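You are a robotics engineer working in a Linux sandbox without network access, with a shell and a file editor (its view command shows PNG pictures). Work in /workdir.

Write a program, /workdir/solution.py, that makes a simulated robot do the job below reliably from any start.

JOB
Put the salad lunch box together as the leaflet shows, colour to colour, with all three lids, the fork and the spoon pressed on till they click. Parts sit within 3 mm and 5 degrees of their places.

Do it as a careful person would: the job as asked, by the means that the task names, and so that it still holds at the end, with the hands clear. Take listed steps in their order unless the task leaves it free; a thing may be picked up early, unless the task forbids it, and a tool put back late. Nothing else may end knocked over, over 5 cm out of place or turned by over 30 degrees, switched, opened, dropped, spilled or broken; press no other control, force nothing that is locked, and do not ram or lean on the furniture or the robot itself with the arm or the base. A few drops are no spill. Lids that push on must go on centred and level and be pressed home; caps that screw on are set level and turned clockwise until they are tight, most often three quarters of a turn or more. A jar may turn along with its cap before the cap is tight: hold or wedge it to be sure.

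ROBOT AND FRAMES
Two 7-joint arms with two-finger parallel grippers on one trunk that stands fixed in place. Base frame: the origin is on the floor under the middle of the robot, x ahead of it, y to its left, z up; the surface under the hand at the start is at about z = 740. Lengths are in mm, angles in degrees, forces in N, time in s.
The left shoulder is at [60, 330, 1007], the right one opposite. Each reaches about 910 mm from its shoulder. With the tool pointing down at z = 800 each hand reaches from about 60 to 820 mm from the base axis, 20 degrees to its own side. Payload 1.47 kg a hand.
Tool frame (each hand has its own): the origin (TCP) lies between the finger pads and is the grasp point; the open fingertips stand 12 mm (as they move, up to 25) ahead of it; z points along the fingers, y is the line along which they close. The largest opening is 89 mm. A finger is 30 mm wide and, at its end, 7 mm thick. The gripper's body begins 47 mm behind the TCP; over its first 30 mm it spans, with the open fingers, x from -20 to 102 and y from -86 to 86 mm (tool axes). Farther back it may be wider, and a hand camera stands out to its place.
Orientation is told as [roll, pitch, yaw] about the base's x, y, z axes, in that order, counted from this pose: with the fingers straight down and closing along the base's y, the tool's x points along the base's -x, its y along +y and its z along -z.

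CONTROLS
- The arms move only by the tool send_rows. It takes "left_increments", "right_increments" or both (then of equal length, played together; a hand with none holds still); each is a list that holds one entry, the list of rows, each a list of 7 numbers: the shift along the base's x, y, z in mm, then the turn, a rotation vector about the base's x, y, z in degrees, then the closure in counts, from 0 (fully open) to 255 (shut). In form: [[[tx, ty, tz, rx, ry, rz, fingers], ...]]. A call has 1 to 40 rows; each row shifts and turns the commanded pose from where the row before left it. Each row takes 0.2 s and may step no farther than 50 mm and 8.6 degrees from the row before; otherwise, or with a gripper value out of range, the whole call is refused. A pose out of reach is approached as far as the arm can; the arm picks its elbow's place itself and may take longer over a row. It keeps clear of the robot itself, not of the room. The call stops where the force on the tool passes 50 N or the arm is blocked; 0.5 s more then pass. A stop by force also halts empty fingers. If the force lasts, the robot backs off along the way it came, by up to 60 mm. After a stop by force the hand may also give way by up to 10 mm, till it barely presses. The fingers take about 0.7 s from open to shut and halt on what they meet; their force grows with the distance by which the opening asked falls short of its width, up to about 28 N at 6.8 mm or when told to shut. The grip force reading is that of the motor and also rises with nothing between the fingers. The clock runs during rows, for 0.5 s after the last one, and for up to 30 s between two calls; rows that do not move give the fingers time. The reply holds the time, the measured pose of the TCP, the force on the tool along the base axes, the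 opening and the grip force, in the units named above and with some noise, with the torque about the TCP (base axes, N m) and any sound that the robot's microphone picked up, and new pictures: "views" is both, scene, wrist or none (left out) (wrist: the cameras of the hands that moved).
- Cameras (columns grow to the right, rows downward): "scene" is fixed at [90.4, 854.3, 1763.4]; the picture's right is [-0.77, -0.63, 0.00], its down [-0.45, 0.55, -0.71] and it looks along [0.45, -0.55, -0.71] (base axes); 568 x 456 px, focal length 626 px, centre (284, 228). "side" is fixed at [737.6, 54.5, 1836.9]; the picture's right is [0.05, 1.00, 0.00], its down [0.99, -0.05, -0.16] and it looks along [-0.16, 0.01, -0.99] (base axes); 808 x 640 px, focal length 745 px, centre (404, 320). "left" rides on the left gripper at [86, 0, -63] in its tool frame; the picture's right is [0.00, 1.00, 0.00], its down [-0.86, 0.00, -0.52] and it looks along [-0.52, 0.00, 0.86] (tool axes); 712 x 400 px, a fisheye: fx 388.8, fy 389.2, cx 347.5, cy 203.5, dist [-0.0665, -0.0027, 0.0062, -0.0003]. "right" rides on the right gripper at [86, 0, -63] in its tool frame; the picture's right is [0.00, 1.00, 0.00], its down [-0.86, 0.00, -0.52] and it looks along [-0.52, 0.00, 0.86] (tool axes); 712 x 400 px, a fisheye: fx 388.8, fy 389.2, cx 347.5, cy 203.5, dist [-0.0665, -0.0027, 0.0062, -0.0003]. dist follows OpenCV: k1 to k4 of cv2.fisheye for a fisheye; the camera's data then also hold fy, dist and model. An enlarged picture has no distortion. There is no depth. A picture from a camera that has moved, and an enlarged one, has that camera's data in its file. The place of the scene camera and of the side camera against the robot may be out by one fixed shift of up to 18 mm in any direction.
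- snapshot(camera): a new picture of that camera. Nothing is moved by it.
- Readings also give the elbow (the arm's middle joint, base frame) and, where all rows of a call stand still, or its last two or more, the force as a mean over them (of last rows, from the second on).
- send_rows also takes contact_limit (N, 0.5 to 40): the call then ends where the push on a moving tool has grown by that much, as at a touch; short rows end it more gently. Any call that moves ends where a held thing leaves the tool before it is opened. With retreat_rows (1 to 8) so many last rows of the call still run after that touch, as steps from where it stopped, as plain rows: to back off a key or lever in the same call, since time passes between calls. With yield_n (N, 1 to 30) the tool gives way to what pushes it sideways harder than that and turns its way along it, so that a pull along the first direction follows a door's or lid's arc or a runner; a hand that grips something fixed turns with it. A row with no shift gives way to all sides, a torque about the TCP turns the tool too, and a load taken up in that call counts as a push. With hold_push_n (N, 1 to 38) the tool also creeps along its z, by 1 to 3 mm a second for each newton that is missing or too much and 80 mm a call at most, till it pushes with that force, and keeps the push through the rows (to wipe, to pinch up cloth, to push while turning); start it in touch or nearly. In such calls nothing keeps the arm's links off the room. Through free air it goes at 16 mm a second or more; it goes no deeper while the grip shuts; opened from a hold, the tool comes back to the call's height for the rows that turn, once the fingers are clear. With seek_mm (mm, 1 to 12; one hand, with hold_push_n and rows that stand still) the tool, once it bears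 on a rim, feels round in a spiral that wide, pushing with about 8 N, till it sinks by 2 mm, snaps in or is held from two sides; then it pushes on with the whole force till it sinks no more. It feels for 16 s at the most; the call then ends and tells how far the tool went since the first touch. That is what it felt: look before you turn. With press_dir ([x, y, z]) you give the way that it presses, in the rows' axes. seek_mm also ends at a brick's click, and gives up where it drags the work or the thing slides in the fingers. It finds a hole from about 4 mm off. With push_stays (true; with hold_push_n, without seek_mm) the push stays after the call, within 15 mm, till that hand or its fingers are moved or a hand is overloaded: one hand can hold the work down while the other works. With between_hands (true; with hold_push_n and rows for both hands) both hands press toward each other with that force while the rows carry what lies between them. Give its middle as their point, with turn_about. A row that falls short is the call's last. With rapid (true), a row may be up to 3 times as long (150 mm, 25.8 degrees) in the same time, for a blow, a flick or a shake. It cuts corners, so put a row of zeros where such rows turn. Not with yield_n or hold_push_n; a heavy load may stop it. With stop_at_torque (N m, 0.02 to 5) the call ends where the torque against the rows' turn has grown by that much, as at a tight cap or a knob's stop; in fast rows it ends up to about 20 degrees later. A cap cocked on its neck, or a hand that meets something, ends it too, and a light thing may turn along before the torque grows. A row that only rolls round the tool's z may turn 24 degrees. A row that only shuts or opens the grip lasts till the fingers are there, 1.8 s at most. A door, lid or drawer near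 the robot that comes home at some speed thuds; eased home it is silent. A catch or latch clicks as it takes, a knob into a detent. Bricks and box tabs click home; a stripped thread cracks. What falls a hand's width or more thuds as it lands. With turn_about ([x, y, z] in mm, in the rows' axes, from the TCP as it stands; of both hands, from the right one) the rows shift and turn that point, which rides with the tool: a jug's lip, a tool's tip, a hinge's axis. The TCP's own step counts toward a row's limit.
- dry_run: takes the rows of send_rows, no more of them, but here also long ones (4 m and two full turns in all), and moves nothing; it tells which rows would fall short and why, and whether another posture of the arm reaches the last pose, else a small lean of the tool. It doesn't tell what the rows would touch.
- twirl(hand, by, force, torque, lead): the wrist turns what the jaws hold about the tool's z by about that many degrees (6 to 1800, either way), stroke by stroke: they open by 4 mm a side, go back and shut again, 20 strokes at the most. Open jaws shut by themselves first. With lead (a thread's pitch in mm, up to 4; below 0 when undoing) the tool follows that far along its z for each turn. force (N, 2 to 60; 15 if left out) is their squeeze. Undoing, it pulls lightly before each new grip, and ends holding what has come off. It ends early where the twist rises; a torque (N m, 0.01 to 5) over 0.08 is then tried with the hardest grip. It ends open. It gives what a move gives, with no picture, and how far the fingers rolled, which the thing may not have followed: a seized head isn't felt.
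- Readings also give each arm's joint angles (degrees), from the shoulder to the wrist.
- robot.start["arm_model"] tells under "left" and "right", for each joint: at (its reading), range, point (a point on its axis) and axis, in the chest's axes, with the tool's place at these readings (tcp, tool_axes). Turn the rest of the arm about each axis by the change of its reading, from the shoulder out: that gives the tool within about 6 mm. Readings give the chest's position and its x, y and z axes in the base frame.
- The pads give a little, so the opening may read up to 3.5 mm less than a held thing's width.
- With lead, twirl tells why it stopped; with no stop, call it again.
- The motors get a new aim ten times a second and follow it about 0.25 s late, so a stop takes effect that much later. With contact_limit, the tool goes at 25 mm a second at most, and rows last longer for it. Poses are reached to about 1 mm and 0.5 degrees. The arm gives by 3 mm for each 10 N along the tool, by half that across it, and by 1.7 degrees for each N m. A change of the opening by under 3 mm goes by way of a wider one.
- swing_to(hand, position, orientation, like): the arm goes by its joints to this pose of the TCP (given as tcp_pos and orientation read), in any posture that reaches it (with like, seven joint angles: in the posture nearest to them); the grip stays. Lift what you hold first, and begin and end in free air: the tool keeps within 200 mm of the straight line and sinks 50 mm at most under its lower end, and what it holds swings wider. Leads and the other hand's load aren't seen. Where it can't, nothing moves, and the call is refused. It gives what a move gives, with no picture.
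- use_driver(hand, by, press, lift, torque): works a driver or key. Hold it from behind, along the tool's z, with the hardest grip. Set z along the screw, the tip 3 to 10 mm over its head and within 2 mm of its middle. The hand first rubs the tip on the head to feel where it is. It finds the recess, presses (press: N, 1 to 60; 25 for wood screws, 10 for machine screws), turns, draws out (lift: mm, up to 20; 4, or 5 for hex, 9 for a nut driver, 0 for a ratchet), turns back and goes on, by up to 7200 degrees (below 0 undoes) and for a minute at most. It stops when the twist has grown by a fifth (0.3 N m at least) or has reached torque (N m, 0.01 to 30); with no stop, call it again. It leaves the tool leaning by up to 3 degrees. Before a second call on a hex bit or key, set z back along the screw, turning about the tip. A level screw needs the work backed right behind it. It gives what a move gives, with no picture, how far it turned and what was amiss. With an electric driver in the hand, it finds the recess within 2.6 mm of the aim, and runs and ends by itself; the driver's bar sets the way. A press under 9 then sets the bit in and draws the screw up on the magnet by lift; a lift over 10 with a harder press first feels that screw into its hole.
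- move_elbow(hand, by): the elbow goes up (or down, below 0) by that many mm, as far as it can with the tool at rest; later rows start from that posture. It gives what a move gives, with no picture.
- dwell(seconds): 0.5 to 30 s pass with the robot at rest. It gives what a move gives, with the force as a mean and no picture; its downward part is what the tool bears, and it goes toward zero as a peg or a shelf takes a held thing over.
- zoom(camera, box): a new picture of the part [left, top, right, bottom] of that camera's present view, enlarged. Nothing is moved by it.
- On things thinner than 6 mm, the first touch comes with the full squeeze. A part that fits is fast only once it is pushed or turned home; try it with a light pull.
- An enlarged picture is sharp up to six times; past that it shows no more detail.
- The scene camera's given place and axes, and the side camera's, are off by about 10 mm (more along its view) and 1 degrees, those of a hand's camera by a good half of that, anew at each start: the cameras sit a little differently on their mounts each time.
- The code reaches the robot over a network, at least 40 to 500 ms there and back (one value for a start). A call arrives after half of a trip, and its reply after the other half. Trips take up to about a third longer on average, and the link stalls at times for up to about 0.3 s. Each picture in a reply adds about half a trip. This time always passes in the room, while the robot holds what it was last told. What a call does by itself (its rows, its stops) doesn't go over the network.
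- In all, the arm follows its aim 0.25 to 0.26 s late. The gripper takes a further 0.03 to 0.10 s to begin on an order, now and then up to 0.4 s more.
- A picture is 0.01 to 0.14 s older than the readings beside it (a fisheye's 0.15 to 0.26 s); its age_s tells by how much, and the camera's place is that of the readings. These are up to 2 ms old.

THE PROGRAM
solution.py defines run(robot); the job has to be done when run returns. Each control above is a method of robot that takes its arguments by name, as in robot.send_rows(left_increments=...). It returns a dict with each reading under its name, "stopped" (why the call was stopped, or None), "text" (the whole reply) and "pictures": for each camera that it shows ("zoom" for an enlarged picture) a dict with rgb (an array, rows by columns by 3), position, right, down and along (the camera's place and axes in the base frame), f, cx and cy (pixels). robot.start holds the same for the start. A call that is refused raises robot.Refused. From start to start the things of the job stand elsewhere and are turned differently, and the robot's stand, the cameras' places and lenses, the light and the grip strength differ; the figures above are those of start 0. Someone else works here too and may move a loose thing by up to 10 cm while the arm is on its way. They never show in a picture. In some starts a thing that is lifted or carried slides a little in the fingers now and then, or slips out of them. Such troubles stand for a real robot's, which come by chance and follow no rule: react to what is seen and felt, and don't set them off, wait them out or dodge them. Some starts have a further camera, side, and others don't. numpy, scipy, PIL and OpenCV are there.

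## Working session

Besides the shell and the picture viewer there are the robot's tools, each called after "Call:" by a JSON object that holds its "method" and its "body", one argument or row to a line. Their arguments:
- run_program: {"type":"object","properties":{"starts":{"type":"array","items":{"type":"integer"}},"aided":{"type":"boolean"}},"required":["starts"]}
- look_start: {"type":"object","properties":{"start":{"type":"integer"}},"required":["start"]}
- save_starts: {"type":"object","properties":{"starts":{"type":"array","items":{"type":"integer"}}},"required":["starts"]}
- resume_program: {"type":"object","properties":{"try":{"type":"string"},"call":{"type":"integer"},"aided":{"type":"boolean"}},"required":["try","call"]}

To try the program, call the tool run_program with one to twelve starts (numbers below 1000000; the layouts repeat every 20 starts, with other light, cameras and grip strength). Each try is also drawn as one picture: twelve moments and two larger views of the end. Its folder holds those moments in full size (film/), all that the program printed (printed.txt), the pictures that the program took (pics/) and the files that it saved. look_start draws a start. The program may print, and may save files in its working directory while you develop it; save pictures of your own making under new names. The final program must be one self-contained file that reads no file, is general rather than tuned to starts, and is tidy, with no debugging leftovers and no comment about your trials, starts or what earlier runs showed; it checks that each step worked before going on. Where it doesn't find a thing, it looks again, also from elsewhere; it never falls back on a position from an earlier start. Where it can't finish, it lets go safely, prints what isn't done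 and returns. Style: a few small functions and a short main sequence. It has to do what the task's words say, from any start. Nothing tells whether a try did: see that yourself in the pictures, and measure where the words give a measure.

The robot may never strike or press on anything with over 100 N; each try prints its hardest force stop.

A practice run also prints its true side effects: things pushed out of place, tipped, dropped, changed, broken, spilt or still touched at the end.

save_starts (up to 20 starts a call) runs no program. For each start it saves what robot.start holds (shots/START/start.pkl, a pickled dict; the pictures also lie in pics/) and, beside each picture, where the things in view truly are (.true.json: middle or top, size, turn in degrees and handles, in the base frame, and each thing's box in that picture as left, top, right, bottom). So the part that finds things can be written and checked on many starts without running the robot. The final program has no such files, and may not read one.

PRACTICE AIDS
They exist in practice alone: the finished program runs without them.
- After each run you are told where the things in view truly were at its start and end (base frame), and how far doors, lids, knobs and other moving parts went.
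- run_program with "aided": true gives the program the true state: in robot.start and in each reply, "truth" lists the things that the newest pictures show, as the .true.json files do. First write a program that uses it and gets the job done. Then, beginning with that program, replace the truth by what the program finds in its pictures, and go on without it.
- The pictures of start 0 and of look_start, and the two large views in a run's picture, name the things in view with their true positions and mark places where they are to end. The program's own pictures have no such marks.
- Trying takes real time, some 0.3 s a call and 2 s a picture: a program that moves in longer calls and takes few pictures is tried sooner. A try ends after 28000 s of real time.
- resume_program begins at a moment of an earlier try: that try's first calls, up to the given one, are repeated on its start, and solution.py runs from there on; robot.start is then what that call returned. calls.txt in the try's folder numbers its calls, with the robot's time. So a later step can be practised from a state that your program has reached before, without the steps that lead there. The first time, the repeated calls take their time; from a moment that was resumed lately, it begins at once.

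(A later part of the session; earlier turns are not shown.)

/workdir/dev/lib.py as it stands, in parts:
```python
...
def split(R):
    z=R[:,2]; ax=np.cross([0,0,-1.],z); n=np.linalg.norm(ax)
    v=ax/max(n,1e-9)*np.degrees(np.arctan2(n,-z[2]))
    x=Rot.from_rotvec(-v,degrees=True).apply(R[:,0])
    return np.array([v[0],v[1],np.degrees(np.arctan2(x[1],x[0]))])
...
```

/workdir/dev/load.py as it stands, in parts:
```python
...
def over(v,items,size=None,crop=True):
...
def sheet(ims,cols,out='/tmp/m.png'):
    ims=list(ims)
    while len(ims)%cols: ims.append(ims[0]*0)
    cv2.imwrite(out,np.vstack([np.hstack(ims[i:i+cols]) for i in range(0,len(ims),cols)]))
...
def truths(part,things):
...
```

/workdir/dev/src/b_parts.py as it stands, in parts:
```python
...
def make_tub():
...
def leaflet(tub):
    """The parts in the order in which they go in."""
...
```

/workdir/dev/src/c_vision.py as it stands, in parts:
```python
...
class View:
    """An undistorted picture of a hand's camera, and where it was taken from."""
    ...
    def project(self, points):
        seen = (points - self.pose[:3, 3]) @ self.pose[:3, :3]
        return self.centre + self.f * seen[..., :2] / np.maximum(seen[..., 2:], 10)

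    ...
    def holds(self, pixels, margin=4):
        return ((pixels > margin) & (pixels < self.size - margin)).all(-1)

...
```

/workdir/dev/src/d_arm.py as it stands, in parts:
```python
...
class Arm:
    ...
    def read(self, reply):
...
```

```bash
cd /workdir/dev; cat src/f_job.py; cat wrap.py load.py proxy.py layouts.py
```

```text
# --------------------------------------------------------------------- job

class Job:
    def __init__(self, robot):
        self.arms = [Arm(robot, "left"), Arm(robot, "right")]
        self.troubles = (Trouble, robot.Refused)
        self.tub, self.board = make_tub(), make_board()
        self.parts = leaflet(self.tub)

    def other(self, arm):
        return self.arms[arm is self.arms[0]]

    def things(self, but):
        return [thing for thing in (self.tub, self.board, *self.parts) if thing is not but and thing.pose is not None]

    def park(self, arm):
        """Put the hand aside, where its camera watches the tub."""
        if not arm.parked:
            watched = self.tub.pose[:3, 3] + (0, 0, TUB_HEIGHT)
            eye = watched + (-200, 440 * arm.side, 330)
            T = tool_pose(bearing(watched - eye), 80)
            T[:3, 3] = eye - (T @ CAMERA)[:3, 3]
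            arm.rise(SWING_HEIGHT)
            arm.swing(T)
            arm.grip(FULL_OPENING)
            arm.parked = True

    def use(self, arm):
        self.park(self.other(arm))
        arm.parked = False
        arm.rise(SWING_HEIGHT)

    # ---- looking

    def survey(self):
        """Look over the table, set both cameras right on the tub and find the parts."""
        views = {arm: [] for arm in self.arms}
        for arm in self.arms:
            arm.aim(np.array([570, 400 * arm.side, TABLE]), 450, 31)
        for arm in self.arms:
            for y, lean in ((130, 50), (130, 20), (400, 20), (400, 50)):
                arm.aim(np.array([580, y * arm.side + 20, TABLE]), 450, lean)
                views[arm].append(arm.look())
        every = [view for arm in self.arms for view in views[arm]]
        found = recognise(self.tub, every, TABLE + BOARD_THICKNESS, least=0.05)
        if found is None:
            raise Trouble("the tub is not to be seen")
        self.tub.pose = flat(*found[:3, 3], bearing(found[:3, 0]))
        self.calibrate(views)
        self.board.pose = self.tub.pose
        for part in self.parts:
            self.identify(part, every)

    def calibrate(self, views):
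        """Find how the cameras sit on their mounts from views of the tub from all sides."""
        close = {arm: [] for arm in self.arms}
        for arm in self.arms:
            self.use(arm)
            biases = []
            for distance, lean, turn in ((300, 10, 100), (250, 20, 0), (300, 10, -100), (260, 60, 0)):
                arm.aim(self.tub.pose[:3, 3] + (0, 0, 40), distance, lean, turn)
                close[arm].append(arm.look(self.tub.points))
                biases.append((close[arm][-1].given - arm.pose @ CAMERA)[:3, 3])
            arm.bias = np.mean(biases, axis=0)
            self.park(arm)
            close[arm].append(arm.look(self.tub.points, margin=40))
            close[arm] += [view for view in views[arm] if view.holds(view.project(self.tub.pose[:3, 3]))]

        def draw(x, fine):
            for arm, mount in zip(self.arms, (x[:6], x[6:12])):
                for view in close[arm] + views[arm]:
                    view.remount(mount)
            return drawn(self.tub, self.tub.pose @ flat(*x[12:]), sum(close.values(), []), fine)

        x = adjust(draw, [6, 6, 6, 1, 1, 1] * 2 + [20, 20, 20, 5], (60, 40, 24, 12, 6, 3, 2, 2))
        draw(x, False)
        self.arms[0].mount, self.arms[1].mount = x[:6], x[6:12]
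        self.tub.pose = self.tub.pose @ flat(*x[12:])
        if min(agreement(self.tub, self.tub.pose, close[arm]) for arm in self.arms) < 0.4:
            raise Trouble("the cameras could not be set right")

    def identify(self, part, views):
        twins = [thing.pose for thing in self.things(part) if thing.name == part.name]
        found = recognise(part, views, self.board.pose[2, 3], twins)
        if found is not None:
            part.pose = levelled(part, found)
        return found is not None

    def search(self, part):
        """Look for the part where it was last seen, then all over the table."""
        spots = [apply(self.board.pose, (x, y, 0)) for x in (-100, -260) for y in (0, 330, -330)]
        if part.pose is not None:
            spots.insert(0, np.r_[part.pose[:2, 3], self.board.pose[2, 3]])
        for spot in spots:
            arm = min(self.arms, key=lambda arm: norm(spot - arm.shoulder) + 100 * arm.parked)
            self.use(arm)
            views = []
            for lean, turn in ((50, 0), (20, 40), (20, -40)):
                arm.aim(spot, 360, lean, turn)
                views.append(arm.look())
            if self.identify(part, views):
                return
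        raise Trouble(f"the {part.name} is not to be seen")

    def track(self, part, views, spread):
        """Refine the part's pose; False if the views do not show it about where it was."""
        found, score = fit(part, part.pose, views, spread)
        if score > 0.25:
            part.pose = found
        return score > 0.25

    # ---- handling

    def plan(self, part):
        """A plan that takes the part to its place, or else to a free spot from where one does."""
        things = self.things(part)
        plan = best_plan(self.arms, part, part.pose, part.place, things, part.slack)
        if plan:
            return plan, None
        front = apply(self.board.pose, (-235 - np.ptp(part.corners[:, 1]) / 2, 0, -BOARD_THICKNESS))
        spots = [flat(*front + (0, y, 0), bearing(part.place[:3, 0])) for y in range(-400, 401, 50)]
        footprint = lattice(*zip(part.corners.min(0), part.corners.max(0) * (1, 1, 0)), 15)
        for spot in sorted(spots, key=lambda spot: norm((spot - part.pose)[:2, 3])):
            if (all(thing.distance(apply(spot, footprint)) > 20 for thing in things if thing is not self.board)
                    and best_plan(self.arms, part, spot, part.place, things, part.slack)):
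                plan = best_plan(self.arms, part, part.pose, spot, things)
                if plan:
                    return plan, spot
        raise Trouble(f"there is no way to take the {part.name}")

    def pick(self, part, plan):
        """Take the part up. Gives the tool's pose in the part's frame."""
        arm = plan.arm
        self.use(arm)
        T = part.pose @ plan.pick.offset @ plan.grasp
        above = [raised(T, z - T[2, 3]) for z in range(SWING_HEIGHT, CARRY_HEIGHT - 1, -10)]
        arm.swing(next((T for T in above if arm.reaches(T)), above[-1]))
        arm.grip(FULL_OPENING)
        if not self.track(part, [arm.look(part.points)], (5, 5, 0.3, 0.3, 0.3, 3)):
            raise Trouble(f"the {part.name} is no longer where it was")
        part.pose = levelled(part, part.pose)
        way = pick_way(arm, part, plan.grasp, part.pose, self.things(part))
        if way is None:
            raise Trouble(f"there is no room to take the {part.name}")
        part.pose = part.pose @ way.offset
        T = part.pose @ plan.grasp
        arm.grip(way.opening)
        arm.move(raised(T, CARRY_HEIGHT - part.pose[2, 3]))
        arm.move(raised(T, 25), step=5, contact_limit=5)
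        if not arm.stopped:
            arm.move(T, step=3, contact_limit=4)
        if arm.pose[2, 3] > T[2, 3] + 3:
            raise Trouble(f"the hand met something above the {part.name}")
        arm.grip(0)
        self.check_hold(part, arm)
        grasp = plan.grasp @ pose((inv(T) @ arm.pose)[:3, 3] * (1, 0, 1))
        arm.rise(arm.pose[2, 3] + CARRY_HEIGHT - part.points[:, 2].min())
        self.check_hold(part, arm)
        return grasp

    def check_hold(self, part, arm):
        if not max(part.width - 4, 1.5) < arm.opening < part.width + 3:
            raise Trouble(f"the {part.name} is not in the hand")

    def carry(self, part, arm, grasp, to):
        """Bring the held part over that pose."""
        T = raised(to, CARRY_HEIGHT - to[2, 3]) @ grasp
        arm.move(T, settle=4)
        if not arm.stopped and norm((T - arm.pose)[:3, 3]) > 15:
            arm.rise(SWING_HEIGHT)
            arm.swing(raised(T, 20))
            arm.move(T, settle=4)
        part.pose = arm.pose @ inv(grasp)
        self.check_hold(part, arm)

    def let_go(self, part, arm):
        arm.grip(part.width + part.play)
        arm.rise(SWING_HEIGHT)
        arm.grip(FULL_OPENING)

    def set_down(self, part, arm, grasp, spot):
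        self.carry(part, arm, grasp, spot)
        arm.move(raised(spot, 15) @ grasp, step=5, contact_limit=4)
        arm.sink((spot @ grasp)[2, 3] - 2, 2, 3)
        part.pose = spot
        self.let_go(part, arm)

    def insert(self, part, plan, grasp):
        """Measure the held part and its base, and lower the one into the other; again if it catches."""
        arm, base, way = plan.arm, part.base, plan.put
        for _ in range(6):
            self.carry(part, arm, grasp, part.place @ way.offset)
            views = [eye.look(part.points, base.points) for eye in (arm, self.other(arm))]
            if not (self.track(base, views, ON_THE_BOARD) or self.identify(base, views)):
                raise Trouble(f"the {base.name} is no longer where it was")
            self.track(part, views, IN_THE_HAND)
            grasp = inv(part.pose) @ arm.pose
            way = best_way(arm, part, grasp, part.place, near(self.things(part), part.place), [way.opening],
                           part.slack, [bearing(way.offset[:3, 0])]) or way
            T = part.place @ way.offset @ grasp
            arm.move(raised(T, arm.pose[2, 3] - T[2, 3]), step=10)
            arm.move(raised(T, part.entry + 3), step=5, contact_limit=4)
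            if not arm.stopped:
                arm.align(raised(T, part.entry + 3))
                if arm.sink(T[2, 3] - 1, 2, 5) < 4:
                    self.check_hold(part, arm)
                    return
            arm.rise(T[2, 3] + CARRY_HEIGHT - part.place[2, 3])
        raise Trouble(f"the {part.name} does not go in")

    def seated(self, part, arm):
        views = [eye.look(part.base.points) for eye in (arm, self.other(arm))]
        self.track(part.base, views, ON_THE_BOARD)
        part.pose = part.place
        seen = self.track(part, views[:1], (2, 2, 0.5, 0.5, 0.5, 2))
        off, turned = misfit(part)
        return seen and off < 3 and turned < 5

    def install(self, part):
        for attempt in range(6):
            try:
                if attempt or part.pose is None:
                    self.search(part)
                plan, spot = self.plan(part)
                arm, clicks = plan.arm, plan.arm.clicks
                grasp = self.pick(part, plan)
                if spot is not None:
                    self.set_down(part, arm, grasp, spot @ plan.put.offset)
                    continue
                self.insert(part, plan, grasp)
                if part.clicks and arm.clicks == clicks:
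                    arm.press(12)
                self.let_go(part, arm)
                print("SEATED", part.name, self.seated(part, arm), arm.clicks - clicks, misfit(part))
                part.pose = part.place
                return
            except self.troubles as trouble:
                print(trouble)
        raise Trouble(f"the {part.name} is not in its place")


def run(robot):
    job = Job(robot)
    job.survey()
    for part in job.parts:
        job.install(part)
"""runs the sources with logging of every fit against the truth"""
exec(open('/workdir/dev/load.py').read())
from proxy import Proxy
import traceback,shutil
REC=dict(views=[],fits=[]); ROB=[None]; DEPTH=[0]
def hook(owner,name):
    def deco(f):
        old=owner[name] if isinstance(owner,dict) else getattr(owner,name)
        new=lambda *a,**k:f(old,*a,**k)
        owner.__setitem__(name,new) if isinstance(owner,dict) else setattr(owner,name,new)
    return deco
@hook(Arm,'look')
def _(old,arm,*a,**k):
    v=old(arm,*a,**k); v.id=len(REC['views']); r=ROB[0]; v.truth=r.last.get('truth'); pic=dict(r.last['pictures']['zoom']); del pic['rgb']
    REC['views'].append(dict(call=r.n,cam=arm.name,pic=pic,truth=v.truth,tool=arm.pose,opening=arm.opening,gains=arm.gains)); return v
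def err(part,T,views):
    ts=[t for v in views for t in truths(part,v.truth)]
    if not ts or T is None: return ''
    mid=np.ptp(part.corners[:,2])/2; c=apply(T,(0,0,mid)); t,tilt=min(ts,key=lambda t:norm(t[0][:3,3]-T[:3,3]))
    dy=0 if part.yaws==ROUND else (bearing(T[:3,0])-bearing(t[:3,0])+180/len(part.yaws))%(360/len(part.yaws))-180/len(part.yaws)
    return f"err {(c-apply(t,(0,0,mid))).round(1)} yaw {dy:.1f} tilt {tilt_of(T):.1f}/{tilt}"
@hook(globals(),'fit')
def _(old,part,T,views,spread,*a,**k):
    F,s=old(part,T,views,spread,*a,**k)
    if not DEPTH[0]:
        REC['fits'].append(dict(name=part.name,T=T,F=F,views=[v.id for v in views],spread=spread,score=s))
        print(f" fit{len(REC['fits'])-1} {part.name} v{[v.id for v in views]} s={s:.2f} d={show(inv(T)@F).round(1)}",err(part,F,views))
    return F,s
@hook(globals(),'recognise')
def _(old,part,views,*a,**k):
    DEPTH[0]+=1; t=time.process_time(); F=old(part,views,*a,**k); DEPTH[0]-=1
    REC['fits'].append(dict(name=part.name,T=None,F=F,views=[v.id for v in views]))
    print(f" rec{len(REC['fits'])-1} {part.name}",None if F is None else show(F).round(0),err(part,F,views),f"{time.process_time()-t:.1f}s"); return F
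@hook(Job,'calibrate')
def _(old,job,*a):
    try: old(job,*a)
    finally: REC['mount']={a.name:a.mount for a in job.arms}; print(' cal',job.arms[0].mount,job.arms[1].mount,show(job.tub.pose))
@hook(Job,'plan')
def _(old,job,part,*a,**k):
    t=time.process_time(); p,spot=r=old(job,part,*a,**k)
    print(f"== {part.name} {p.arm.name} cost {p.cost:.0f} lean {180-tilt_of(p.grasp):.0f} put {show(p.put.offset)[2:].round(0)} stage {None if spot is None else spot[:2,3].round(0)} {time.process_time()-t:.1f}s"); return r
def main(robot,body=None):
    ROB[0]=r=Proxy(robot); shutil.copytree('/workdir/dev/src','src',dirs_exist_ok=True)
    try: (body or run)(r)
    except BaseException: traceback.print_exc(file=sys.stdout)
    finally: pickle.dump(REC,open('rec.pkl','wb'))
import glob,pickle,sys,time
for f in sorted(glob.glob('/workdir/dev/src/*.py')): exec(compile(open(f).read(),f,'exec'))
np.set_printoptions(suppress=True,linewidth=200,precision=2)
def show(T): return np.r_[T[:3,3],Rotation.from_matrix(T[:3,:3]).as_euler('xyz',degrees=True)].round(2)
def over(v,items,size=None,crop=True):
    im=np.ascontiguousarray(np.clip(v.rgb[...,::-1]*1.2,0,255).astype(np.uint8)); P=[]
    for part,T in items:
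        for _,c,q in drawn(part,T,[v],True): w,n=outline(v,q); P.append(w@q)
    P=np.vstack(P); lo=np.zeros(2); h=im.shape[0]
    if crop and len(P):
        h=min(h,max(np.ptp(P,axis=0))+30); lo=(P.min(0)+P.max(0))/2-h/2
    k=(size or 712)/h; im=cv2.warpAffine(im,np.array([[k,0,-lo[0]*k],[0,k,-lo[1]*k]]),(size or 712,)*2,flags=cv2.INTER_CUBIC)
    for p in (P-lo)*k: cv2.circle(im,(int(round(p[0])),int(round(p[1]))),1,(255,255,255),-1)
    return im
def sheet(ims,cols,out='/tmp/m.png'):
    ims=list(ims)
    while len(ims)%cols: ims.append(ims[0]*0)
    cv2.imwrite(out,np.vstack([np.hstack(ims[i:i+cols]) for i in range(0,len(ims),cols)]))
TN={'tub':'lunch tub','box lid':'lunch box lid','spoon':'lunch spoon','fork':'lunch fork'}
def truths(part,things):
    o=[]
    for t in things or []:
        if t['name']==TN.get(part.name,part.name):
            c=t['centre']; T=flat(c[0],c[1],t['foot_top_z'][0] if t['tilt']==0 else c[2]-t['size'][2]/2,t['yaw'])
            if 'divider' in part.name or part.name=='tub': T=T@flat(yaw=90)
            if part.name=='long divider': T=T@flat(y=3)
            o.append((T,t['tilt']))
    return o
import sys,pickle,numpy as np,time,cv2
class Proxy:
    """logs every call; keeps the newest truth"""
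    def __init__(s,robot,quiet=True):
        s._r=robot; s.start=robot.start; s.Refused=robot.Refused; s.truth=robot.start.get('truth'); s.n=0; s.log=[]; s.last=dict(robot.start)
        s.f=open('out.txt','w',buffering=1); s.stdout=sys.stdout
        if quiet: sys.stdout=s.f
        np.set_printoptions(suppress=True,linewidth=200,precision=2)
    def __getattr__(s,k):
        fn=getattr(s._r,k)
        def call(**a):
            s.n+=1
            try: r=fn(**a)
            except s.Refused as e:
                print('   #',s.n,k,'REFUSED',e,file=s.f); raise
            if r.get('truth'): s.truth=r['truth']
            s.last.update(r)
            if k in('send_rows','swing_to','dwell'):
                h=a.get('hand') or ('left' if 'left_increments' in a else 'right')
                extra=[l for l in r['text'].split('\n') if not l.startswith(('t:','left_','right_','chest','truth','left joints','right joints')) and l.strip()]
                o={x:y for x,y in a.items() if x not in('left_increments','right_increments','hand','position','orientation','like')}
                print('   #',s.n,k[:4],h[0],r['t'],r[h+'_tcp_pos'],r[h+'_orientation'],'F',r.get(h+'_mean force',r[h+'_contact_force']),'M',r[h+'_ft_torque'],'w',r[h+'_width'],r[h+'_grasp_force'],'q',[round(q) for q in r[h+'_joint angles']],o or '',' | '.join(extra).replace('the force on the tool changed by as much as was asked; the commanded pose now lies on the row\'s line, as far along as the tool got','LIMIT')[:300],file=s.f)
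            return r
        return call
import json,glob
def layout(s):
    o={}
    for f in glob.glob(f'/workdir/shots/{s}/pics/*.true.json'):
        for t in json.load(open(f))['things']: o[(t['name'],tuple(t['centre']))]=t
    return list(o.values())
if __name__=='__main__':
    short={'freezer pack':'P','drain grid':'G','dressing pot':'op','crouton pot':'yp','dressing lid':'ol','crouton lid':'yl','lunch box lid':'L','long divider':'LD'}
    for s in range(20):
        print(s,' '.join(f"{short[t['name']]}({t['centre'][0]:.0f},{t['centre'][1]:.0f}"+(f",{t['yaw']:.0f}" if short[t['name']] in 'PGL' else '')+')' for t in sorted(layout(s),key=lambda t:short.get(t['name'],'')) if t['name'] in short))
```

```bash
cd /workdir; ls runs runs/012* ; ls runs/012/* | head -40; cat solution.py
```

```text
runs:
002_start17
003_start17
004_start17
005_start17
005_start19
005_start6
006_start17
007_start17
007_start9
008_start2
009_start0
009_start15
009_start3
009_start4
010_start4
011_start4
012_start2
012_start6

runs/012_start2:
calls.txt
film
film.png
out.txt
pics
printed.txt
rec.pkl
solution.py
src

runs/012_start6:
calls.txt
film
film.png
out.txt
pics
printed.txt
rec.pkl
solution.py
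src
import sys; sys.path.insert(0,'/workdir/dev')
from wrap import main as runls: cannot access 'runs/012/*': No such file or directory
```

```bash
cd /workdir; grep -v '^   #' runs/012_start2/out.txt | cut -c1-200; echo; grep -v '^   #' runs/012_start6/out.txt | cut -c1-200; ls runs/012_start2/pics | head -20; cat runs/012_start2/calls.txt | head -20
```

```text
 rec0 tub [673. 120. 750.  -1.   1.   0.] err [-3.   8.2 -2. ] yaw 0.5 tilt 1.2/0 1.1s
 cal [ 2.72 -4.51  3.98  0.39  0.33  0.72] [-0.56 -2.08 -0.6  -0.13 -0.01 -0.05] [675.83 111.   751.9    0.     0.     0.03]
 rec1 freezer pack [699. 363. 759.  -2.   8.  -1.] err [-1.6 -0.3  6.7] yaw -0.7 tilt 8.3/0 0.1s
 rec2 freezer pack [699. 281. 759.   0.   8.   0.] err [-1.9 -1.   7.2] yaw 0.2 tilt 8.4/0 0.0s
 rec3 drain grid [538. 473. 752.   0.  -1. 161.] err [-0.7 -1.1  0. ] yaw 0.4 tilt 1.2/0 0.2s
 rec4 crouton pot [482. 291. 730.  -1.   1.  23.] err [ 54.7 132.6 -10.1] yaw 0.0 tilt 1.6/0 5.9s
 rec5 dressing pot [715. 432. 745.   0.  -7.   8.] err [ 2.8 -0.5 -7. ] yaw 0.0 tilt 6.8/0 2.8s
 rec6 crouton lid [482. 292. 752.  -0.  -1.  27.] err [-1.7 -1.1 -0.4] yaw 0.0 tilt 1.0/0 0.6s
 rec7 dressing lid [386.  42. 740.  -1.   0. 155.] err [-1.8 -1.5  0. ] yaw 0.0 tilt 1.0/0 0.2s
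 rec8 long divider [678. -50. 751.  -5.   0.   0.] err [-1.2 -0.9 -0.8] yaw 0.0 tilt 4.6/3 0.6s
 rec9 short divider [666. 476. 752.  -1.  -0.  90.] err [-1.3 -1.1  0.2] yaw 0.3 tilt 1.4/0 0.3s
 rec10 box lid [ 621. -282.  752.   -0.    0.  146.] err [-1.6 -0.7 -0.1] yaw 0.4 tilt 0.2/0 0.8s
 rec11 spoon [478. -31. 761.   1.  -0. -90.] err [-1.3  0.2  0.7] yaw 0.1 tilt 1.3/0 0.1s
 rec12 fork [478. 147. 761.   4.   2. -91.] err [-1.2 -2.6  1.1] yaw -0.6 tilt 4.2/0 0.1s
== freezer pack left cost 26 lean 0 put [  4.  10.   0. 180.] stage None 0.7s
 fit13 freezer pack v[18] s=0.41 d=[-2.5 -0.1 -0.  -0.  -0.  -0.2] err [-4.1 -0.4  7. ] yaw -0.9 tilt 8.2/0
the freezer pack is not in the hand
 rec14 freezer pack [702. 358. 751.   2.   0. 180.] err [-1.4 -1.  -0.6] yaw -0.1 tilt 2.1/0 0.1s
== freezer pack left cost 21 lean 0 put [  4.  10.   0. 180.] stage None 0.6s
 fit15 freezer pack v[22] s=0.53 d=[ 4.5  0.3 -0.1  0.   0.  -0. ] err [-5.9 -1.1 -0.8] yaw -0.1 tilt 0.0/0
 fit16 tub v[23, 24] s=0.44 d=[ 0.1 -0.4  0.   0.   0.  -0. ] err [-1.1 -1.4 -0.1] yaw 0.0 tilt 0.0/0
 fit17 freezer pack v[23, 24] s=0.49 d=[-0.8  0.2 -0.6  0.1 -1.7 -0.2] err [ 0.   4.9 -0.9] yaw -1.2 tilt 10.4/10
 fit18 tub v[25, 26] s=0.43 d=[ 0.1 -0.   0.   0.   0.  -0. ] err [-1.  -1.4 -0.1] yaw -0.0 tilt 0.0/0
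 fit19 freezer pack v[25, 26] s=0.49 d=[-0.   0.4 -0.1  0.1  0.1 -0.2] err [-0.5  4.7 -1.3] yaw -1.3 tilt 10.2/10
 fit20 tub v[27, 28] s=0.44 d=[-0.1  0.1  0.   0.   0.   0. ] err [-1.1 -1.3 -0.1] yaw 0.0 tilt 0.0/0
 fit21 freezer pack v[27, 28] s=0.51 d=[-0.3 -0.1 -0.1  0.1 -0.  -0. ] err [-0.5  5.2 -0.7] yaw -1.1 tilt 10.3/10
 fit22 tub v[29, 30] s=0.44 d=[-0. -0.  0.  0.  0. -0.] err [-1.1 -1.4 -0.1] yaw -0.0 tilt 0.0/0
 fit23 freezer pack v[29, 30] s=0.51 d=[ 0.3  0.   0.2  0.1 -0.1  0. ] err [-0.9  4.6 -0.6] yaw -1.1 tilt 10.2/10
 fit24 tub v[31, 32] s=0.43 d=[-0.1  0.   0.   0.   0.   0. ] err [-1.2 -1.3 -0.1] yaw 0.0 tilt 0.0/0
 fit25 freezer pack v[31, 32] s=0.48 d=[-0.3  0.   0.1  0.   0.1 -0.1] err [-0.2  5.2 -0.8] yaw -1.2 tilt 10.0/10
 fit26 tub v[33, 34] s=0.43 d=[ 0.3  0.  -0.   0.  -0.  -0. ] err [-0.9 -1.3 -0.1] yaw 0.0 tilt 0.0/0
 fit27 freezer pack v[33, 34] s=0.48 d=[ 0.   0.1 -0.4  0.1  0.  -0.1] err [-0.7  4.8 -1.2] yaw -0.9 tilt 9.9/10
 fit28 tub v[35, 36] s=0.54 d=[ 0.   0.1  0.  -0.   0.   0. ] err [-0.8 -1.2 -0.1] yaw 0.0 tilt 0.0/0
 fit29 freezer pack v[35] s=0.68 d=[-3.1  0.6 -0.3  0.1  0.1  0.7] err [-1.5  1.7 -2.4] yaw -0.3 tilt 0.1/2
SEATED freezer pack False 0 (np.float64(3.1722432911061684), np.float64(0.7373000901452637))
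== freezer pack left cost 21 lean 10 put [  5.  -5.   0. 180.] stage None 0.9s
 fit30 freezer pack v[37] s=0.44 d=[-2.  -0.9 -0.  -0.   0.   1. ] err [-3.8 -1.9  7.5] yaw 1.1 tilt 8.5/0
the freezer pack is not in the hand
 rec31 freezer pack [701. 280. 751.  -0.  -1.   1.] err [-1.3 -0.6 -1.1] yaw 0.2 tilt 0.7/0 0.1s
== freezer pack left cost 34 lean 10 put [  5.  -5.   0. 180.] stage None 2.0s
 fit32 freezer pack v[41] s=0.60 d=[ 0.2 -0.1  0.2  0.  -0.1 -0.1] err [-1.1 -0.6 -0.9] yaw 0.1 tilt 0.1/0
 fit33 tub v[42, 43] s=0.51 d=[ 0.  -0.1  0.  -0.  -0.  -0. ] err [-0.8 -1.3 -0.1] yaw -0.0 tilt 0.0/0
 fit34 freezer pack v[42, 43] s=0.46 d=[-3.5 -0.1 -0.2 -0.2 -2.   0.4] err [-1.3  2.9 -0.7] yaw 0.9 tilt 5.7/6
 fit35 tub v[44, 45] s=0.57 d=[-0.   0.1  0.  -0.   0.   0. ] err [-0.8 -1.2 -0.1] yaw 0.0 tilt 0.0/0
 fit36 freezer pack v[44] s=0.64 d=[-0.8 -0.  -0.2  0.   0.2 -0.1] err [-0.8 -1.  -0.2] yaw -0.1 tilt 0.2/0
SEATED freezer pack True 0 (np.float64(0.8315071647011172), np.float64(0.21477283869073208))
== drain grid left cost 6 lean 0 put [  0.   0.   0. 180.] stage None 0.0s
 fit37 drain grid v[46] s=0.92 d=[ 1.3 -0.6 -0.3 -0.1  0.2 -0.1] err [-1.8 -0.1 -0.3] yaw 0.3 tilt 0.3/0
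 fit38 tub v[47, 48] s=0.31 d=[-0.1  0.   0.  -0.   0.  -0. ] err [-0.9 -1.2 -0.1] yaw -0.0 tilt 0.0/0
 fit39 drain grid v[47, 48] s=0.69 d=[0.6 0.1 0.3 0.2 0.4 0.1] err [-0.3 -1.3  0.5] yaw 0.1 tilt 0.6/1
 fit40 tub v[49, 50] s=0.31 d=[ 0.1 -0.1  0.  -0.  -0.  -0. ] err [-0.8 -1.3 -0.1] yaw -0.0 tilt 0.0/0
 fit41 drain grid v[49, 50] s=0.68 d=[ 0.3 -0.1 -0.  -0.  -0.1  0. ] err [-0.8 -0.5  0.5] yaw -0.0 tilt 0.2/0
 fit42 tub v[51, 52] s=0.29 d=[-0.1 -0.1  0.  -0.   0.   0. ] err [-0.9 -1.4 -0.1] yaw -0.0 tilt 0.0/0
 fit43 drain grid v[51, 52] s=0.69 d=[-0.2  0.  -0.1  0.  -0.   0. ] err [-0.5 -0.7  0. ] yaw -0.2 tilt 0.3/0
 fit44 tub v[53, 54] s=0.30 d=[-0.1  0.1  0.  -0.   0.  -0. ] err [-0.9 -1.3 -0.1] yaw -0.0 tilt 0.0/0
 fit45 drain grid v[53, 54] s=0.69 d=[ 0.2 -0.1  0.3 -0.2 -0.  -0. ] err [-1.  -1.5  0.8] yaw -0.2 tilt 0.2/0
 fit46 tub v[55, 56] s=0.29 d=[ 0.1 -0.1 -0.  -0.  -0.  -0. ] err [-0.8 -1.4 -0.1] yaw -0.1 tilt 0.0/0
 fit47 drain grid v[55, 56] s=0.68 d=[-0.1  0.2 -0.   0.1 -0.  -0. ] err [-0.7 -0.5  0.7] yaw -0.0 tilt 0.3/0
 fit48 tub v[57, 58] s=0.30 d=[-0. -0.  0.  0.  0.  0.] err [-0.8 -1.4 -0.1] yaw -0.0 tilt 0.0/0
 fit49 drain grid v[57, 58] s=0.69 d=[-0.  -0.1 -0.3 -0.1 -0.  -0. ] err [-0.8 -1.2 -0.1] yaw -0.1 tilt 0.2/0
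the drain grid does not go in
 rec50 drain grid [527. 186. 748.  -2.  29. 177.] err [-19.2  -7.2 -37.2] yaw -2.3 tilt 28.8/33 0.1s
== drain grid left cost 21 lean 20 put [  0.   0.   0. 180.] stage None 0.1s
 fit51 drain grid v[62] s=0.48 d=[ 2.9  1.8  0.  -0.1  0.   1.7] err [-21.8  -8.9 -38.6] yaw -0.3 tilt 28.9/33
the hand met something above the drain grid
 rec52 drain grid None  0.0s
 rec53 drain grid [555. 194. 748.   0.  -6. 179.] err [ 15.6   1.1 -36.1] yaw 0.3 tilt 6.5/33 0.1s
== drain grid left cost 8 lean 0 put [  0.   0.   0. 180.] stage None 0.0s
 fit54 drain grid v[69] s=0.26 d=[-1.3  1.9 -0.   0.   0.1  0.3] err [ 16.9  -0.8 -36.3] yaw 0.6 tilt 6.4/33
the hand met something above the drain grid
it found no way there; nothing moved
it found no way there; nothing moved
it found no way there; nothing moved
Traceback (most recent call last):
  File "/workdir/dev/wrap.py", line 44, in main
    try: (body or run)(r)
         ~~~~~~~~~~~~~^^^
  File "/workdir/dev/src/f_job.py", line 246, in run
    job.install(part)
    ~~~~~~~~~~~^^^^^^
  File "/workdir/dev/src/f_job.py", line 239, in install
    raise Trouble(f"the {part.name} is not in its place")
wrap.Trouble: the drain grid is not in its place

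 rec0 tub [733. 112. 749.   0.   2.  -1.] err [ 6.8 -0.2 -3.4] yaw -1.1 tilt 1.9/0 0.9s
 cal [-3.8   0.2  -6.74 -0.27  0.35  0.23] [ 4.07 -0.76 -1.14 -0.19 -0.1   0.29] [726.9  112.2  751.8    0.     0.    -0.06]
 rec1 freezer pack [753. 365. 752.  -0.  -1.  -0.] err [ 0.4  0.8 -0.2] yaw -0.1 tilt 0.9/0 0.1s
 rec2 freezer pack [753. 283. 750.  -1.   0. 180.] err [ 0.7  0.8 -1.7] yaw -0.1 tilt 1.5/0 0.1s
 rec3 drain grid [593. 480. 752.   0.   1.  69.] err [ 1.   1.4 -0.1] yaw 0.4 tilt 0.9/0 0.2s
 rec4 crouton pot [593.  13. 727.  -4.   1. 107.] err [ 146.8 -180.4  -13. ] yaw 0.0 tilt 4.5/0 5.9s
 rec5 dressing pot [482. 298. 737.  -5.   3. 174.] err [-3.1  2.8 -8.8] yaw 0.0 tilt 6.1/24 3.4s
 rec6 crouton lid [592.  12. 751.   1.  -1. 113.] err [ 0.1  0.3 -1.2] yaw 0.0 tilt 1.0/0 0.4s
 rec7 dressing lid [592.  97. 751.   1.  -1. 162.] err [ 0.4 -0.  -0.7] yaw 0.0 tilt 1.4/0 0.1s
 rec8 long divider [729. -48. 751.  -3.   0. 180.] err [ 0.3  0.7 -0.9] yaw 179.9 tilt 3.5/3 0.3s
 rec9 short divider [718. 478. 753.  -1.  -1.  90.] err [0.5 0.6 0.6] yaw 0.2 tilt 1.5/0 0.3s
 rec10 box lid [ 708. -223.  751.   -0.   -0.   68.] err [ 0.4  0.6 -0.6] yaw 0.1 tilt 0.5/0 0.3s
 rec11 spoon [529. -30. 759.  -1.  -1. -90.] err [ 0.2  1.3 -0.6] yaw -0.3 tilt 1.4/0 0.1s
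 rec12 fork [528. 148. 761.  -4.   1. -90.] err [-0.3 -0.7  1.1] yaw 0.1 tilt 4.2/0 0.2s
== freezer pack left cost 19 lean 10 put [  4.  10.   0. 180.] stage None 0.2s
 fit13 freezer pack v[18] s=0.55 d=[-0.4 -0.2 -0.2 -0.  -0.  -0.1] err [-0.   0.6 -0.4] yaw -0.2 tilt 0.0/0
 fit14 tub v[19, 20] s=0.46 d=[-0.6 -0.1 -0.   0.   0.  -0. ] err [-0.7  0.1 -0.2] yaw -0.1 tilt 0.0/0
 fit15 freezer pack v[19, 20] s=0.42 d=[-3.6 -0.3 -1.2 -0.1 -0.9 -0.1] err [-0.6  3.7 -1.9] yaw -0.1 tilt 10.0/10
 fit16 tub v[21, 22] s=0.53 d=[ 0.1  0.2  0.  -0.  -0.   0. ] err [-0.6  0.2 -0.2] yaw -0.1 tilt 0.0/0
 fit17 freezer pack v[21] s=0.74 d=[ 0.7 -0.3 -0.1  0.   0.1 -0.8] err [-0.2 -0.1 -0.3] yaw 0.1 tilt 0.1/0
SEATED freezer pack True 0 (np.float64(0.7603468146992332), np.float64(0.7967569557659149))
== freezer pack left cost 41 lean 10 put [  5.  -5.   0. 180.] stage None 2.3s
 fit18 freezer pack v[23] s=0.75 d=[ 1.1  0.   0.  -0.   0.  -0.1] err [-0.4  0.6 -1.6] yaw -0.3 tilt 0.0/0
the freezer pack is not in the hand
 rec19 freezer pack [727. 377. 751.   1.   1. 177.] err [-0.   1.2 -1. ] yaw 0.3 tilt 0.9/0 0.1s
== freezer pack left cost 20 lean 0 put [  8.  -5.   0. 180.] stage None 0.8s
 fit20 freezer pack v[27] s=0.64 d=[ 2.4  0.5 -0.3 -0.   0.   0.1] err [-2.5  0.8 -1.3] yaw 0.4 tilt 0.0/0
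 fit21 tub v[28, 29] s=0.42 d=[ 0.3 -0.3  0.  -0.   0.   0.1] err [-0.3 -0.1 -0.2] yaw -0.0 tilt 0.0/0
 fit22 freezer pack v[28, 29] s=0.43 d=[-3.8  0.2 -0.5  0.  -2.2 -0.3] err [-0.8  6.4 -2.1] yaw -0.5 tilt 5.6/5
 fit23 tub v[30, 31] s=0.50 d=[-0.5  0.2 -0.  -0.   0.  -0. ] err [-0.8  0.2 -0.2] yaw -0.0 tilt 0.0/0
 fit24 freezer pack v[30] s=0.52 d=[-1.2 -1.4 -0.1 -0.   0.1  0.2] err [-0.3  4.  -2.3] yaw 0.2 tilt 0.1/2
SEATED freezer pack True 0 (np.float64(1.8851331861966951), np.float64(0.24664041579520926))
== drain grid left cost 11 lean 0 put [  0.   0.   0. 180.] stage None 0.0s
 fit25 drain grid v[32] s=0.92 d=[-1.7  0.8 -0.9  0.  -0.5 -0.1] err [-0.3  0.1 -1. ] yaw 0.3 tilt 0.5/0
 fit26 tub v[33, 34] s=0.25 d=[ 0.7 -0.1 -0.   0.   0.   0. ] err [-0.1  0.1 -0.2] yaw -0.0 tilt 0.0/0
 rec27 tub None  0.1s
the tub is no longer where it was
it found no way there; nothing moved
it found no way there; nothing moved
it found no way there; nothing moved
it found no way there; nothing moved
it found no way there; nothing moved
Traceback (most recent call last):
  File "/workdir/dev/wrap.py", line 44, in main
    try: (body or run)(r)
         ~~~~~~~~~~~~~^^^
  File "/workdir/dev/src/f_job.py", line 246, in run
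    job.install(part)
    ~~~~~~~~~~~^^^^^^
  File "/workdir/dev/src/f_job.py", line 239, in install
    raise Trouble(f"the {part.name} is not in its place")
wrap.Trouble: the drain grid is not in its place
000_left.json
000_left.png
000_right.json
000_right.png
000_scene.json
000_scene.png
000_side.json
000_side.png
008_zoom.json
008_zoom.png
012_zoom.json
012_zoom.png
015_zoom.json
015_zoom.png
019_zoom.json
019_zoom.png
022_zoom.json
022_zoom.png
026_zoom.json
026_zoom.png
1 3.5 s swing_to
2 4.5 s send_rows
3 8.1 s swing_to
4 9.1 s send_rows
5 10.5 s swing_to
6 11.5 s send_rows
7 11.6 s zoom
8 13.7 s swing_to
9 14.7 s send_rows
10 14.8 s zoom
11 16.2 s swing_to
12 17.2 s send_rows
13 17.3 s zoom
14 19.7 s swing_to
15 20.7 s send_rows
16 20.8 s zoom
17 22.4 s swing_to
18 23.4 s send_rows
19 23.4 s zoom
20 25.7 s swing_to
```

```bash
cd /workdir/dev; cat > replay.py <<'EOF'
exec(open('/workdir/dev/load.py').read())
import json,re
class Run:
    def __init__(s,name):
        s.dir='/workdir/runs/'+name; s.rec=pickle.load(open(s.dir+'/rec.pkl','rb'))
        s.files=sorted(glob.glob(s.dir+'/pics/*_zoom*.png'),key=lambda f:[int(x) for x in re.findall(r'\d+',f.split('/')[-1])]); s.cache={}
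    def view(s,i):
        if i not in s.cache:
            r=s.rec['views'][i]; pic=dict(r['pic'])
            pic['rgb']=cv2.imdecode(r['png'],1) if 'png' in r else cv2.imread(s.files[i])[...,::-1]
            v=View(pic,s.rec['mount'][r['cam']],r['gains']); v.truth=r['truth']; v.id=i; v.tool=r['tool']; v.opening=r['opening']; v.cam=r['cam']; s.cache[i]=v
        return s.cache[i]
    def views(s,ids): return [s.view(i) for i in ids]
TUB=make_tub(); PARTS={p.name:p for p in [TUB]+leaflet(TUB)}
EOF
cat > /tmp/t.py <<'EOF'
exec(open('/workdir/dev/replay.py').read())
r=Run('012_start2'); print(len(r.files),len(r.rec['views']))
ims=[]
for k in (15,17):
    f=r.rec['fits'][k]; p=PARTS[f['name']]
    for v in r.views(f['views']):
        t=min(truths(p,v.truth),key=lambda t:norm(t[0][:3,3]-f['F'][:3,3]))
        ims.append(over(v,[(p,f['F'])],500))
f=r.rec['fits'][1]; p=PARTS[f['name']]
for v in r.views(f['views'])[:4]:
    if v.holds(v.project(f['F'][:3,3])): 
        t=min(truths(p,v.truth),key=lambda t:norm(t[0][:3,3]-f['F'][:3,3]))
        ims.append(over(v,[(p,t[0])],500))
sheet(ims[:6],3)
print([t for t in r.view(22).truth if 'pack' in t['name']])
EOF
python3 /tmp/t.py
```

```text
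70 70
[{'name': 'freezer pack', 'centre': [702.0, 282.0, 761.0], 'size': [104.0, 50.0, 18.0], 'yaw': 0.0, 'tilt': 0, 'foot_top_z': [752.0, 770.0]}, {'name': 'freezer pack', 'centre': [703.0, 359.0, 761.0], 'size': [104.0, 50.0, 18.0], 'yaw': 0.0, 'tilt': 0, 'foot_top_z': [752.0, 770.0]}]
```

View /tmp/m.png

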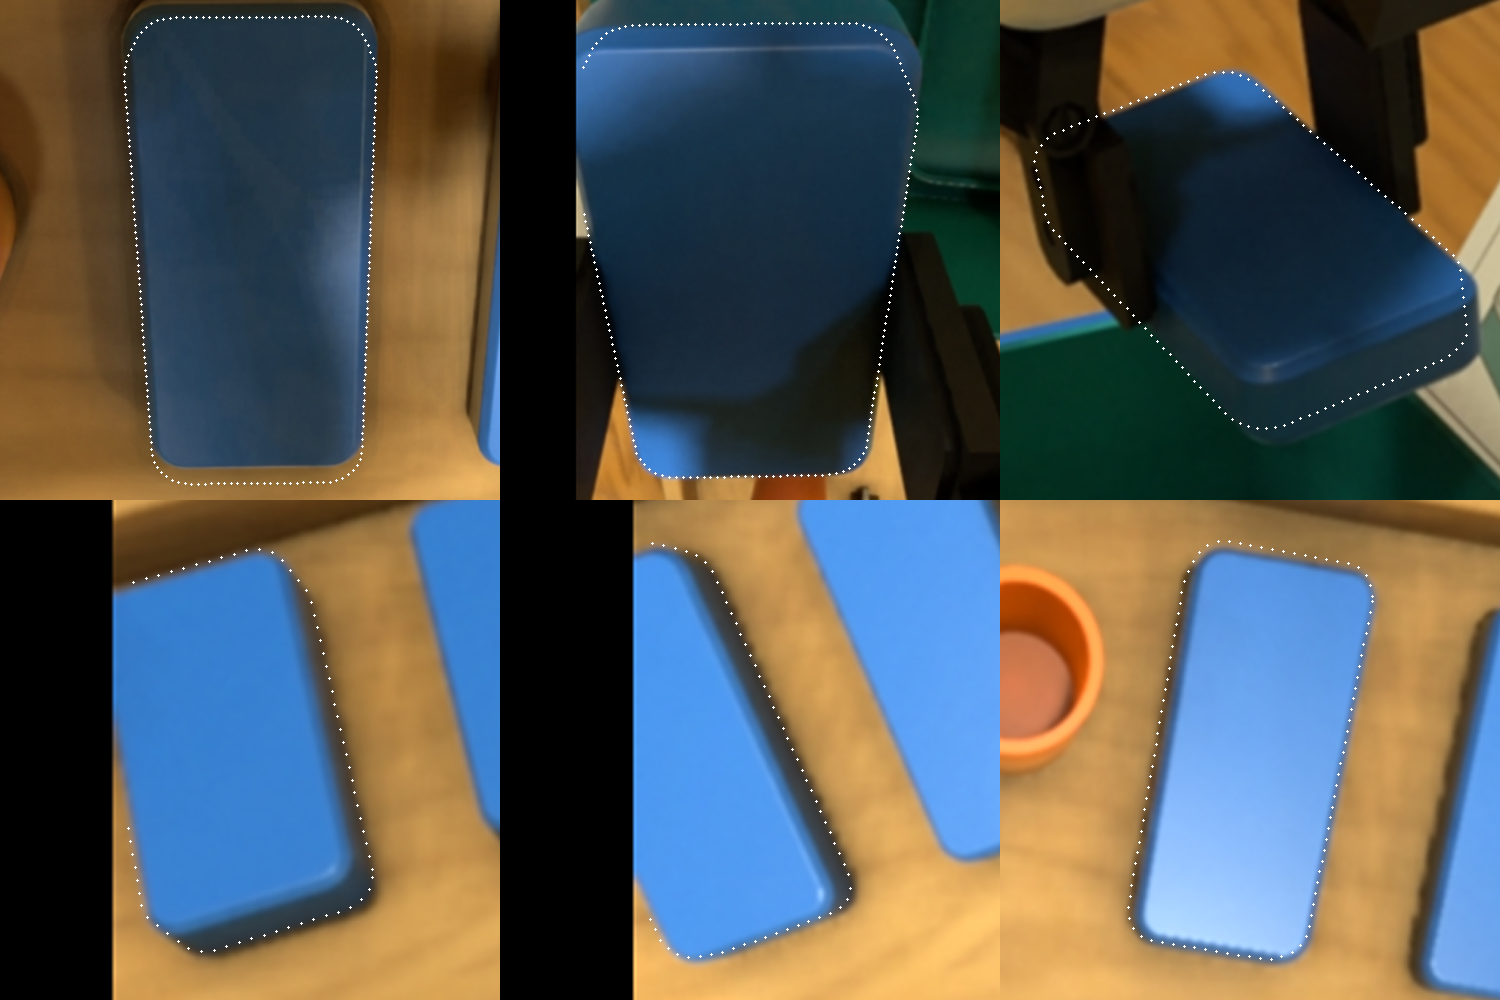

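```bash
cd /workdir; awk '/fit37/,/fit42/' runs/012_start2/out.txt | cut -c1-230; tail -30 runs/012_start2/printed.txt | cut -c1-600
```

```text
 fit37 drain grid v[46] s=0.92 d=[ 1.3 -0.6 -0.3 -0.1  0.2 -0.1] err [-1.8 -0.1 -0.3] yaw 0.3 tilt 0.3/0
   # 219 send l 340.7 [538.5, 473.6, 940.1] [-0.1, 0.0, 161.5] F [0.22, -0.02, 0.03] M [-0.01, -0.02, 0.02] w 31.5 0.0 q [-20, 7, 4, 113, -1, 60, -35]  
   # 220 send l 342.1 [538.2, 474.9, 892.4] [-0.1, 0.0, 161.5] F [-0.04, 0.18, -0.3] M [0.01, 0.05, -0.06] w 31.5 0.0 q [-20, 10, 3, 117, -1, 52, -35]  
   # 221 send l 346.5 [538.4, 474.0, 809.3] [-0.1, 0.0, 161.0] F [0.08, -0.03, 0.05] M [0.0, -0.02, 0.0] w 31.5 0.0 q [-20, 19, 3, 121, -2, 40, -35] {'contact_limit': 5} 
   # 222 send l 349.3 [538.0, 475.3, 784.1] [0.3, 0.3, 161.0] F [-0.29, -0.02, -0.51] M [0.03, 0.02, 0.0] w 31.5 0.0 q [-20, 22, 3, 122, -1, 37, -35] {'contact_limit': 4} 
   # 223 send l 350.7 [538.0, 475.3, 784.2] [0.3, 0.3, 161.5] F [-0.36, 0.05, 0.02] M [0.0, 0.0, -0.01] w 9.9 23.0 q [-20, 22, 3, 122, -1, 37, -35]  
   # 224 send l 353.1 [538.6, 475.5, 892.2] [0.3, 0.3, 161.6] F [0.8, -0.2, -0.3] M [-0.01, 0.01, 0.01] w 9.9 22.3 q [-20, 10, 3, 117, 0, 52, -35]  
   # 225 send l 356.9 [676.6, 154.9, 893.2] [0.0, -0.2, 90.0] F [0.33, 0.02, -0.49] M [0.01, -0.01, 0.02] w 9.9 22.7 q [2, 39, 20, 76, -14, 67, -67]  
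 fit38 tub v[47, 48] s=0.31 d=[-0.1  0.   0.  -0.   0.  -0. ] err [-0.9 -1.2 -0.1] yaw -0.0 tilt 0.0/0
 fit39 drain grid v[47, 48] s=0.69 d=[0.6 0.1 0.3 0.2 0.4 0.1] err [-0.3 -1.3  0.5] yaw 0.1 tilt 0.6/1
   # 228 send l 358.6 [676.9, 156.5, 892.9] [0.2, 0.4, 89.5] F [-0.33, -0.16, -0.47] M [-0.04, 0.02, 0.01] w 9.9 23.1 q [2, 39, 20, 76, -13, 67, -68]  
   # 229 send l 361.2 [676.5, 156.4, 852.7] [0.3, 0.4, 90.0] F [0.03, 0.0, -0.6] M [-0.01, 0.01, 0.04] w 9.9 22.8 q [2, 41, 20, 79, -14, 62, -67] {'contact_limit': 4} 
   # 230 send l 362.4 [677.2, 156.3, 854.3] [0.3, 0.4, 90.0] F [0.13, -0.3, -0.5] M [0.01, -0.02, -0.02] w 9.9 22.9 q [2, 42, 20, 78, -14, 62, -67]  
   # 231 send l 368.2 [678.3, 155.3, 809.7] [0.0, 0.9, 89.9] F [-0.5, 0.2, 0.8] M [-0.08, -0.01, 0.03] w 9.9 23.1 q [2, 45, 19, 81, -15, 57, -66] {'contact_limit': 5} stopped in row 26 (left hand): LIMIT
   # 232 send l 370.4 [679.2, 156.0, 891.9] [0.0, 0.9, 89.9] F [0.0, 0.4, 0.0] M [0.03, 0.0, 0.01] w 9.9 23.0 q [2, 40, 20, 76, -13, 67, -68]  
   # 233 send l 371.9 [677.3, 156.1, 891.7] [0.3, 0.4, 89.9] F [0.05, 0.07, -0.55] M [-0.01, -0.02, -0.02] w 9.9 22.9 q [2, 39, 20, 76, -13, 67, -67]  
 fit40 tub v[49, 50] s=0.31 d=[ 0.1 -0.1  0.  -0.  -0.  -0. ] err [-0.8 -1.3 -0.1] yaw -0.0 tilt 0.0/0
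 fit41 drain grid v[49, 50] s=0.68 d=[ 0.3 -0.1 -0.  -0.  -0.1  0. ] err [-0.8 -0.5  0.5] yaw -0.0 tilt 0.2/0
   # 236 send l 373.6 [677.3, 156.1, 891.7] [0.3, 0.4, 89.9] F [-0.02, 0.18, -0.62] M [0.0, 0.02, 0.01] w 9.9 22.4 q [2, 39, 20, 76, -13, 67, -67]  
   # 237 send l 376.2 [677.0, 155.8, 855.1] [-0.1, 0.2, 89.9] F [-0.02, -0.17, -0.52] M [0.0, 0.0, 0.01] w 9.9 22.8 q [2, 41, 19, 79, -14, 62, -67] {'contact_limit': 4} 
   # 238 send l 377.4 [676.7, 156.8, 853.4] [0.1, -0.3, 89.9] F [-0.42, -0.18, -0.59] M [0.04, -0.05, 0.01] w 9.9 23.5 q [2, 41, 19, 79, -14, 62, -66]  
   # 239 send l 378.6 [677.0, 156.0, 854.2] [0.3, 0.4, 89.9] F [-0.08, 0.34, -0.53] M [-0.01, 0.03, 0.02] w 9.9 22.8 q [2, 42, 20, 78, -14, 63, -67]  
   # 240 send l 379.8 [677.1, 156.0, 854.4] [0.3, 0.4, 89.9] F [-0.15, 0.32, -0.3] M [0.0, -0.03, -0.02] w 9.9 23.8 q [2, 42, 20, 78, -14, 63, -67]  
   # 241 send l 385.5 [678.4, 155.7, 809.3] [0.0, 1.0, 89.7] F [0.6, -0.1, 0.5] M [-0.1, -0.02, -0.01] w 9.9 23.0 q [2, 45, 19, 81, -15, 56, -67] {'contact_limit': 5} stopped in row 26 (left hand): LIMIT
   # 242 send l 387.7 [678.2, 155.1, 892.8] [0.0, 1.0, 89.7] F [0.1, 0.3, -0.1] M [0.02, 0.01, -0.01] w 9.9 23.0 q [2, 39, 20, 76, -13, 67, -68]  
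   # 243 send l 389.3 [677.6, 156.7, 892.3] [0.4, 0.3, 89.7] F [-0.1, 0.05, -0.17] M [-0.01, -0.03, -0.04] w 9.9 23.0 q [2, 40, 20, 75, -13, 68, -68]  
 fit42 tub v[51, 52] s=0.29 d=[-0.1 -0.1  0.  -0.   0.   0. ] err [-0.9 -1.4 -0.1] yaw -0.0 tilt 0.0/0
```

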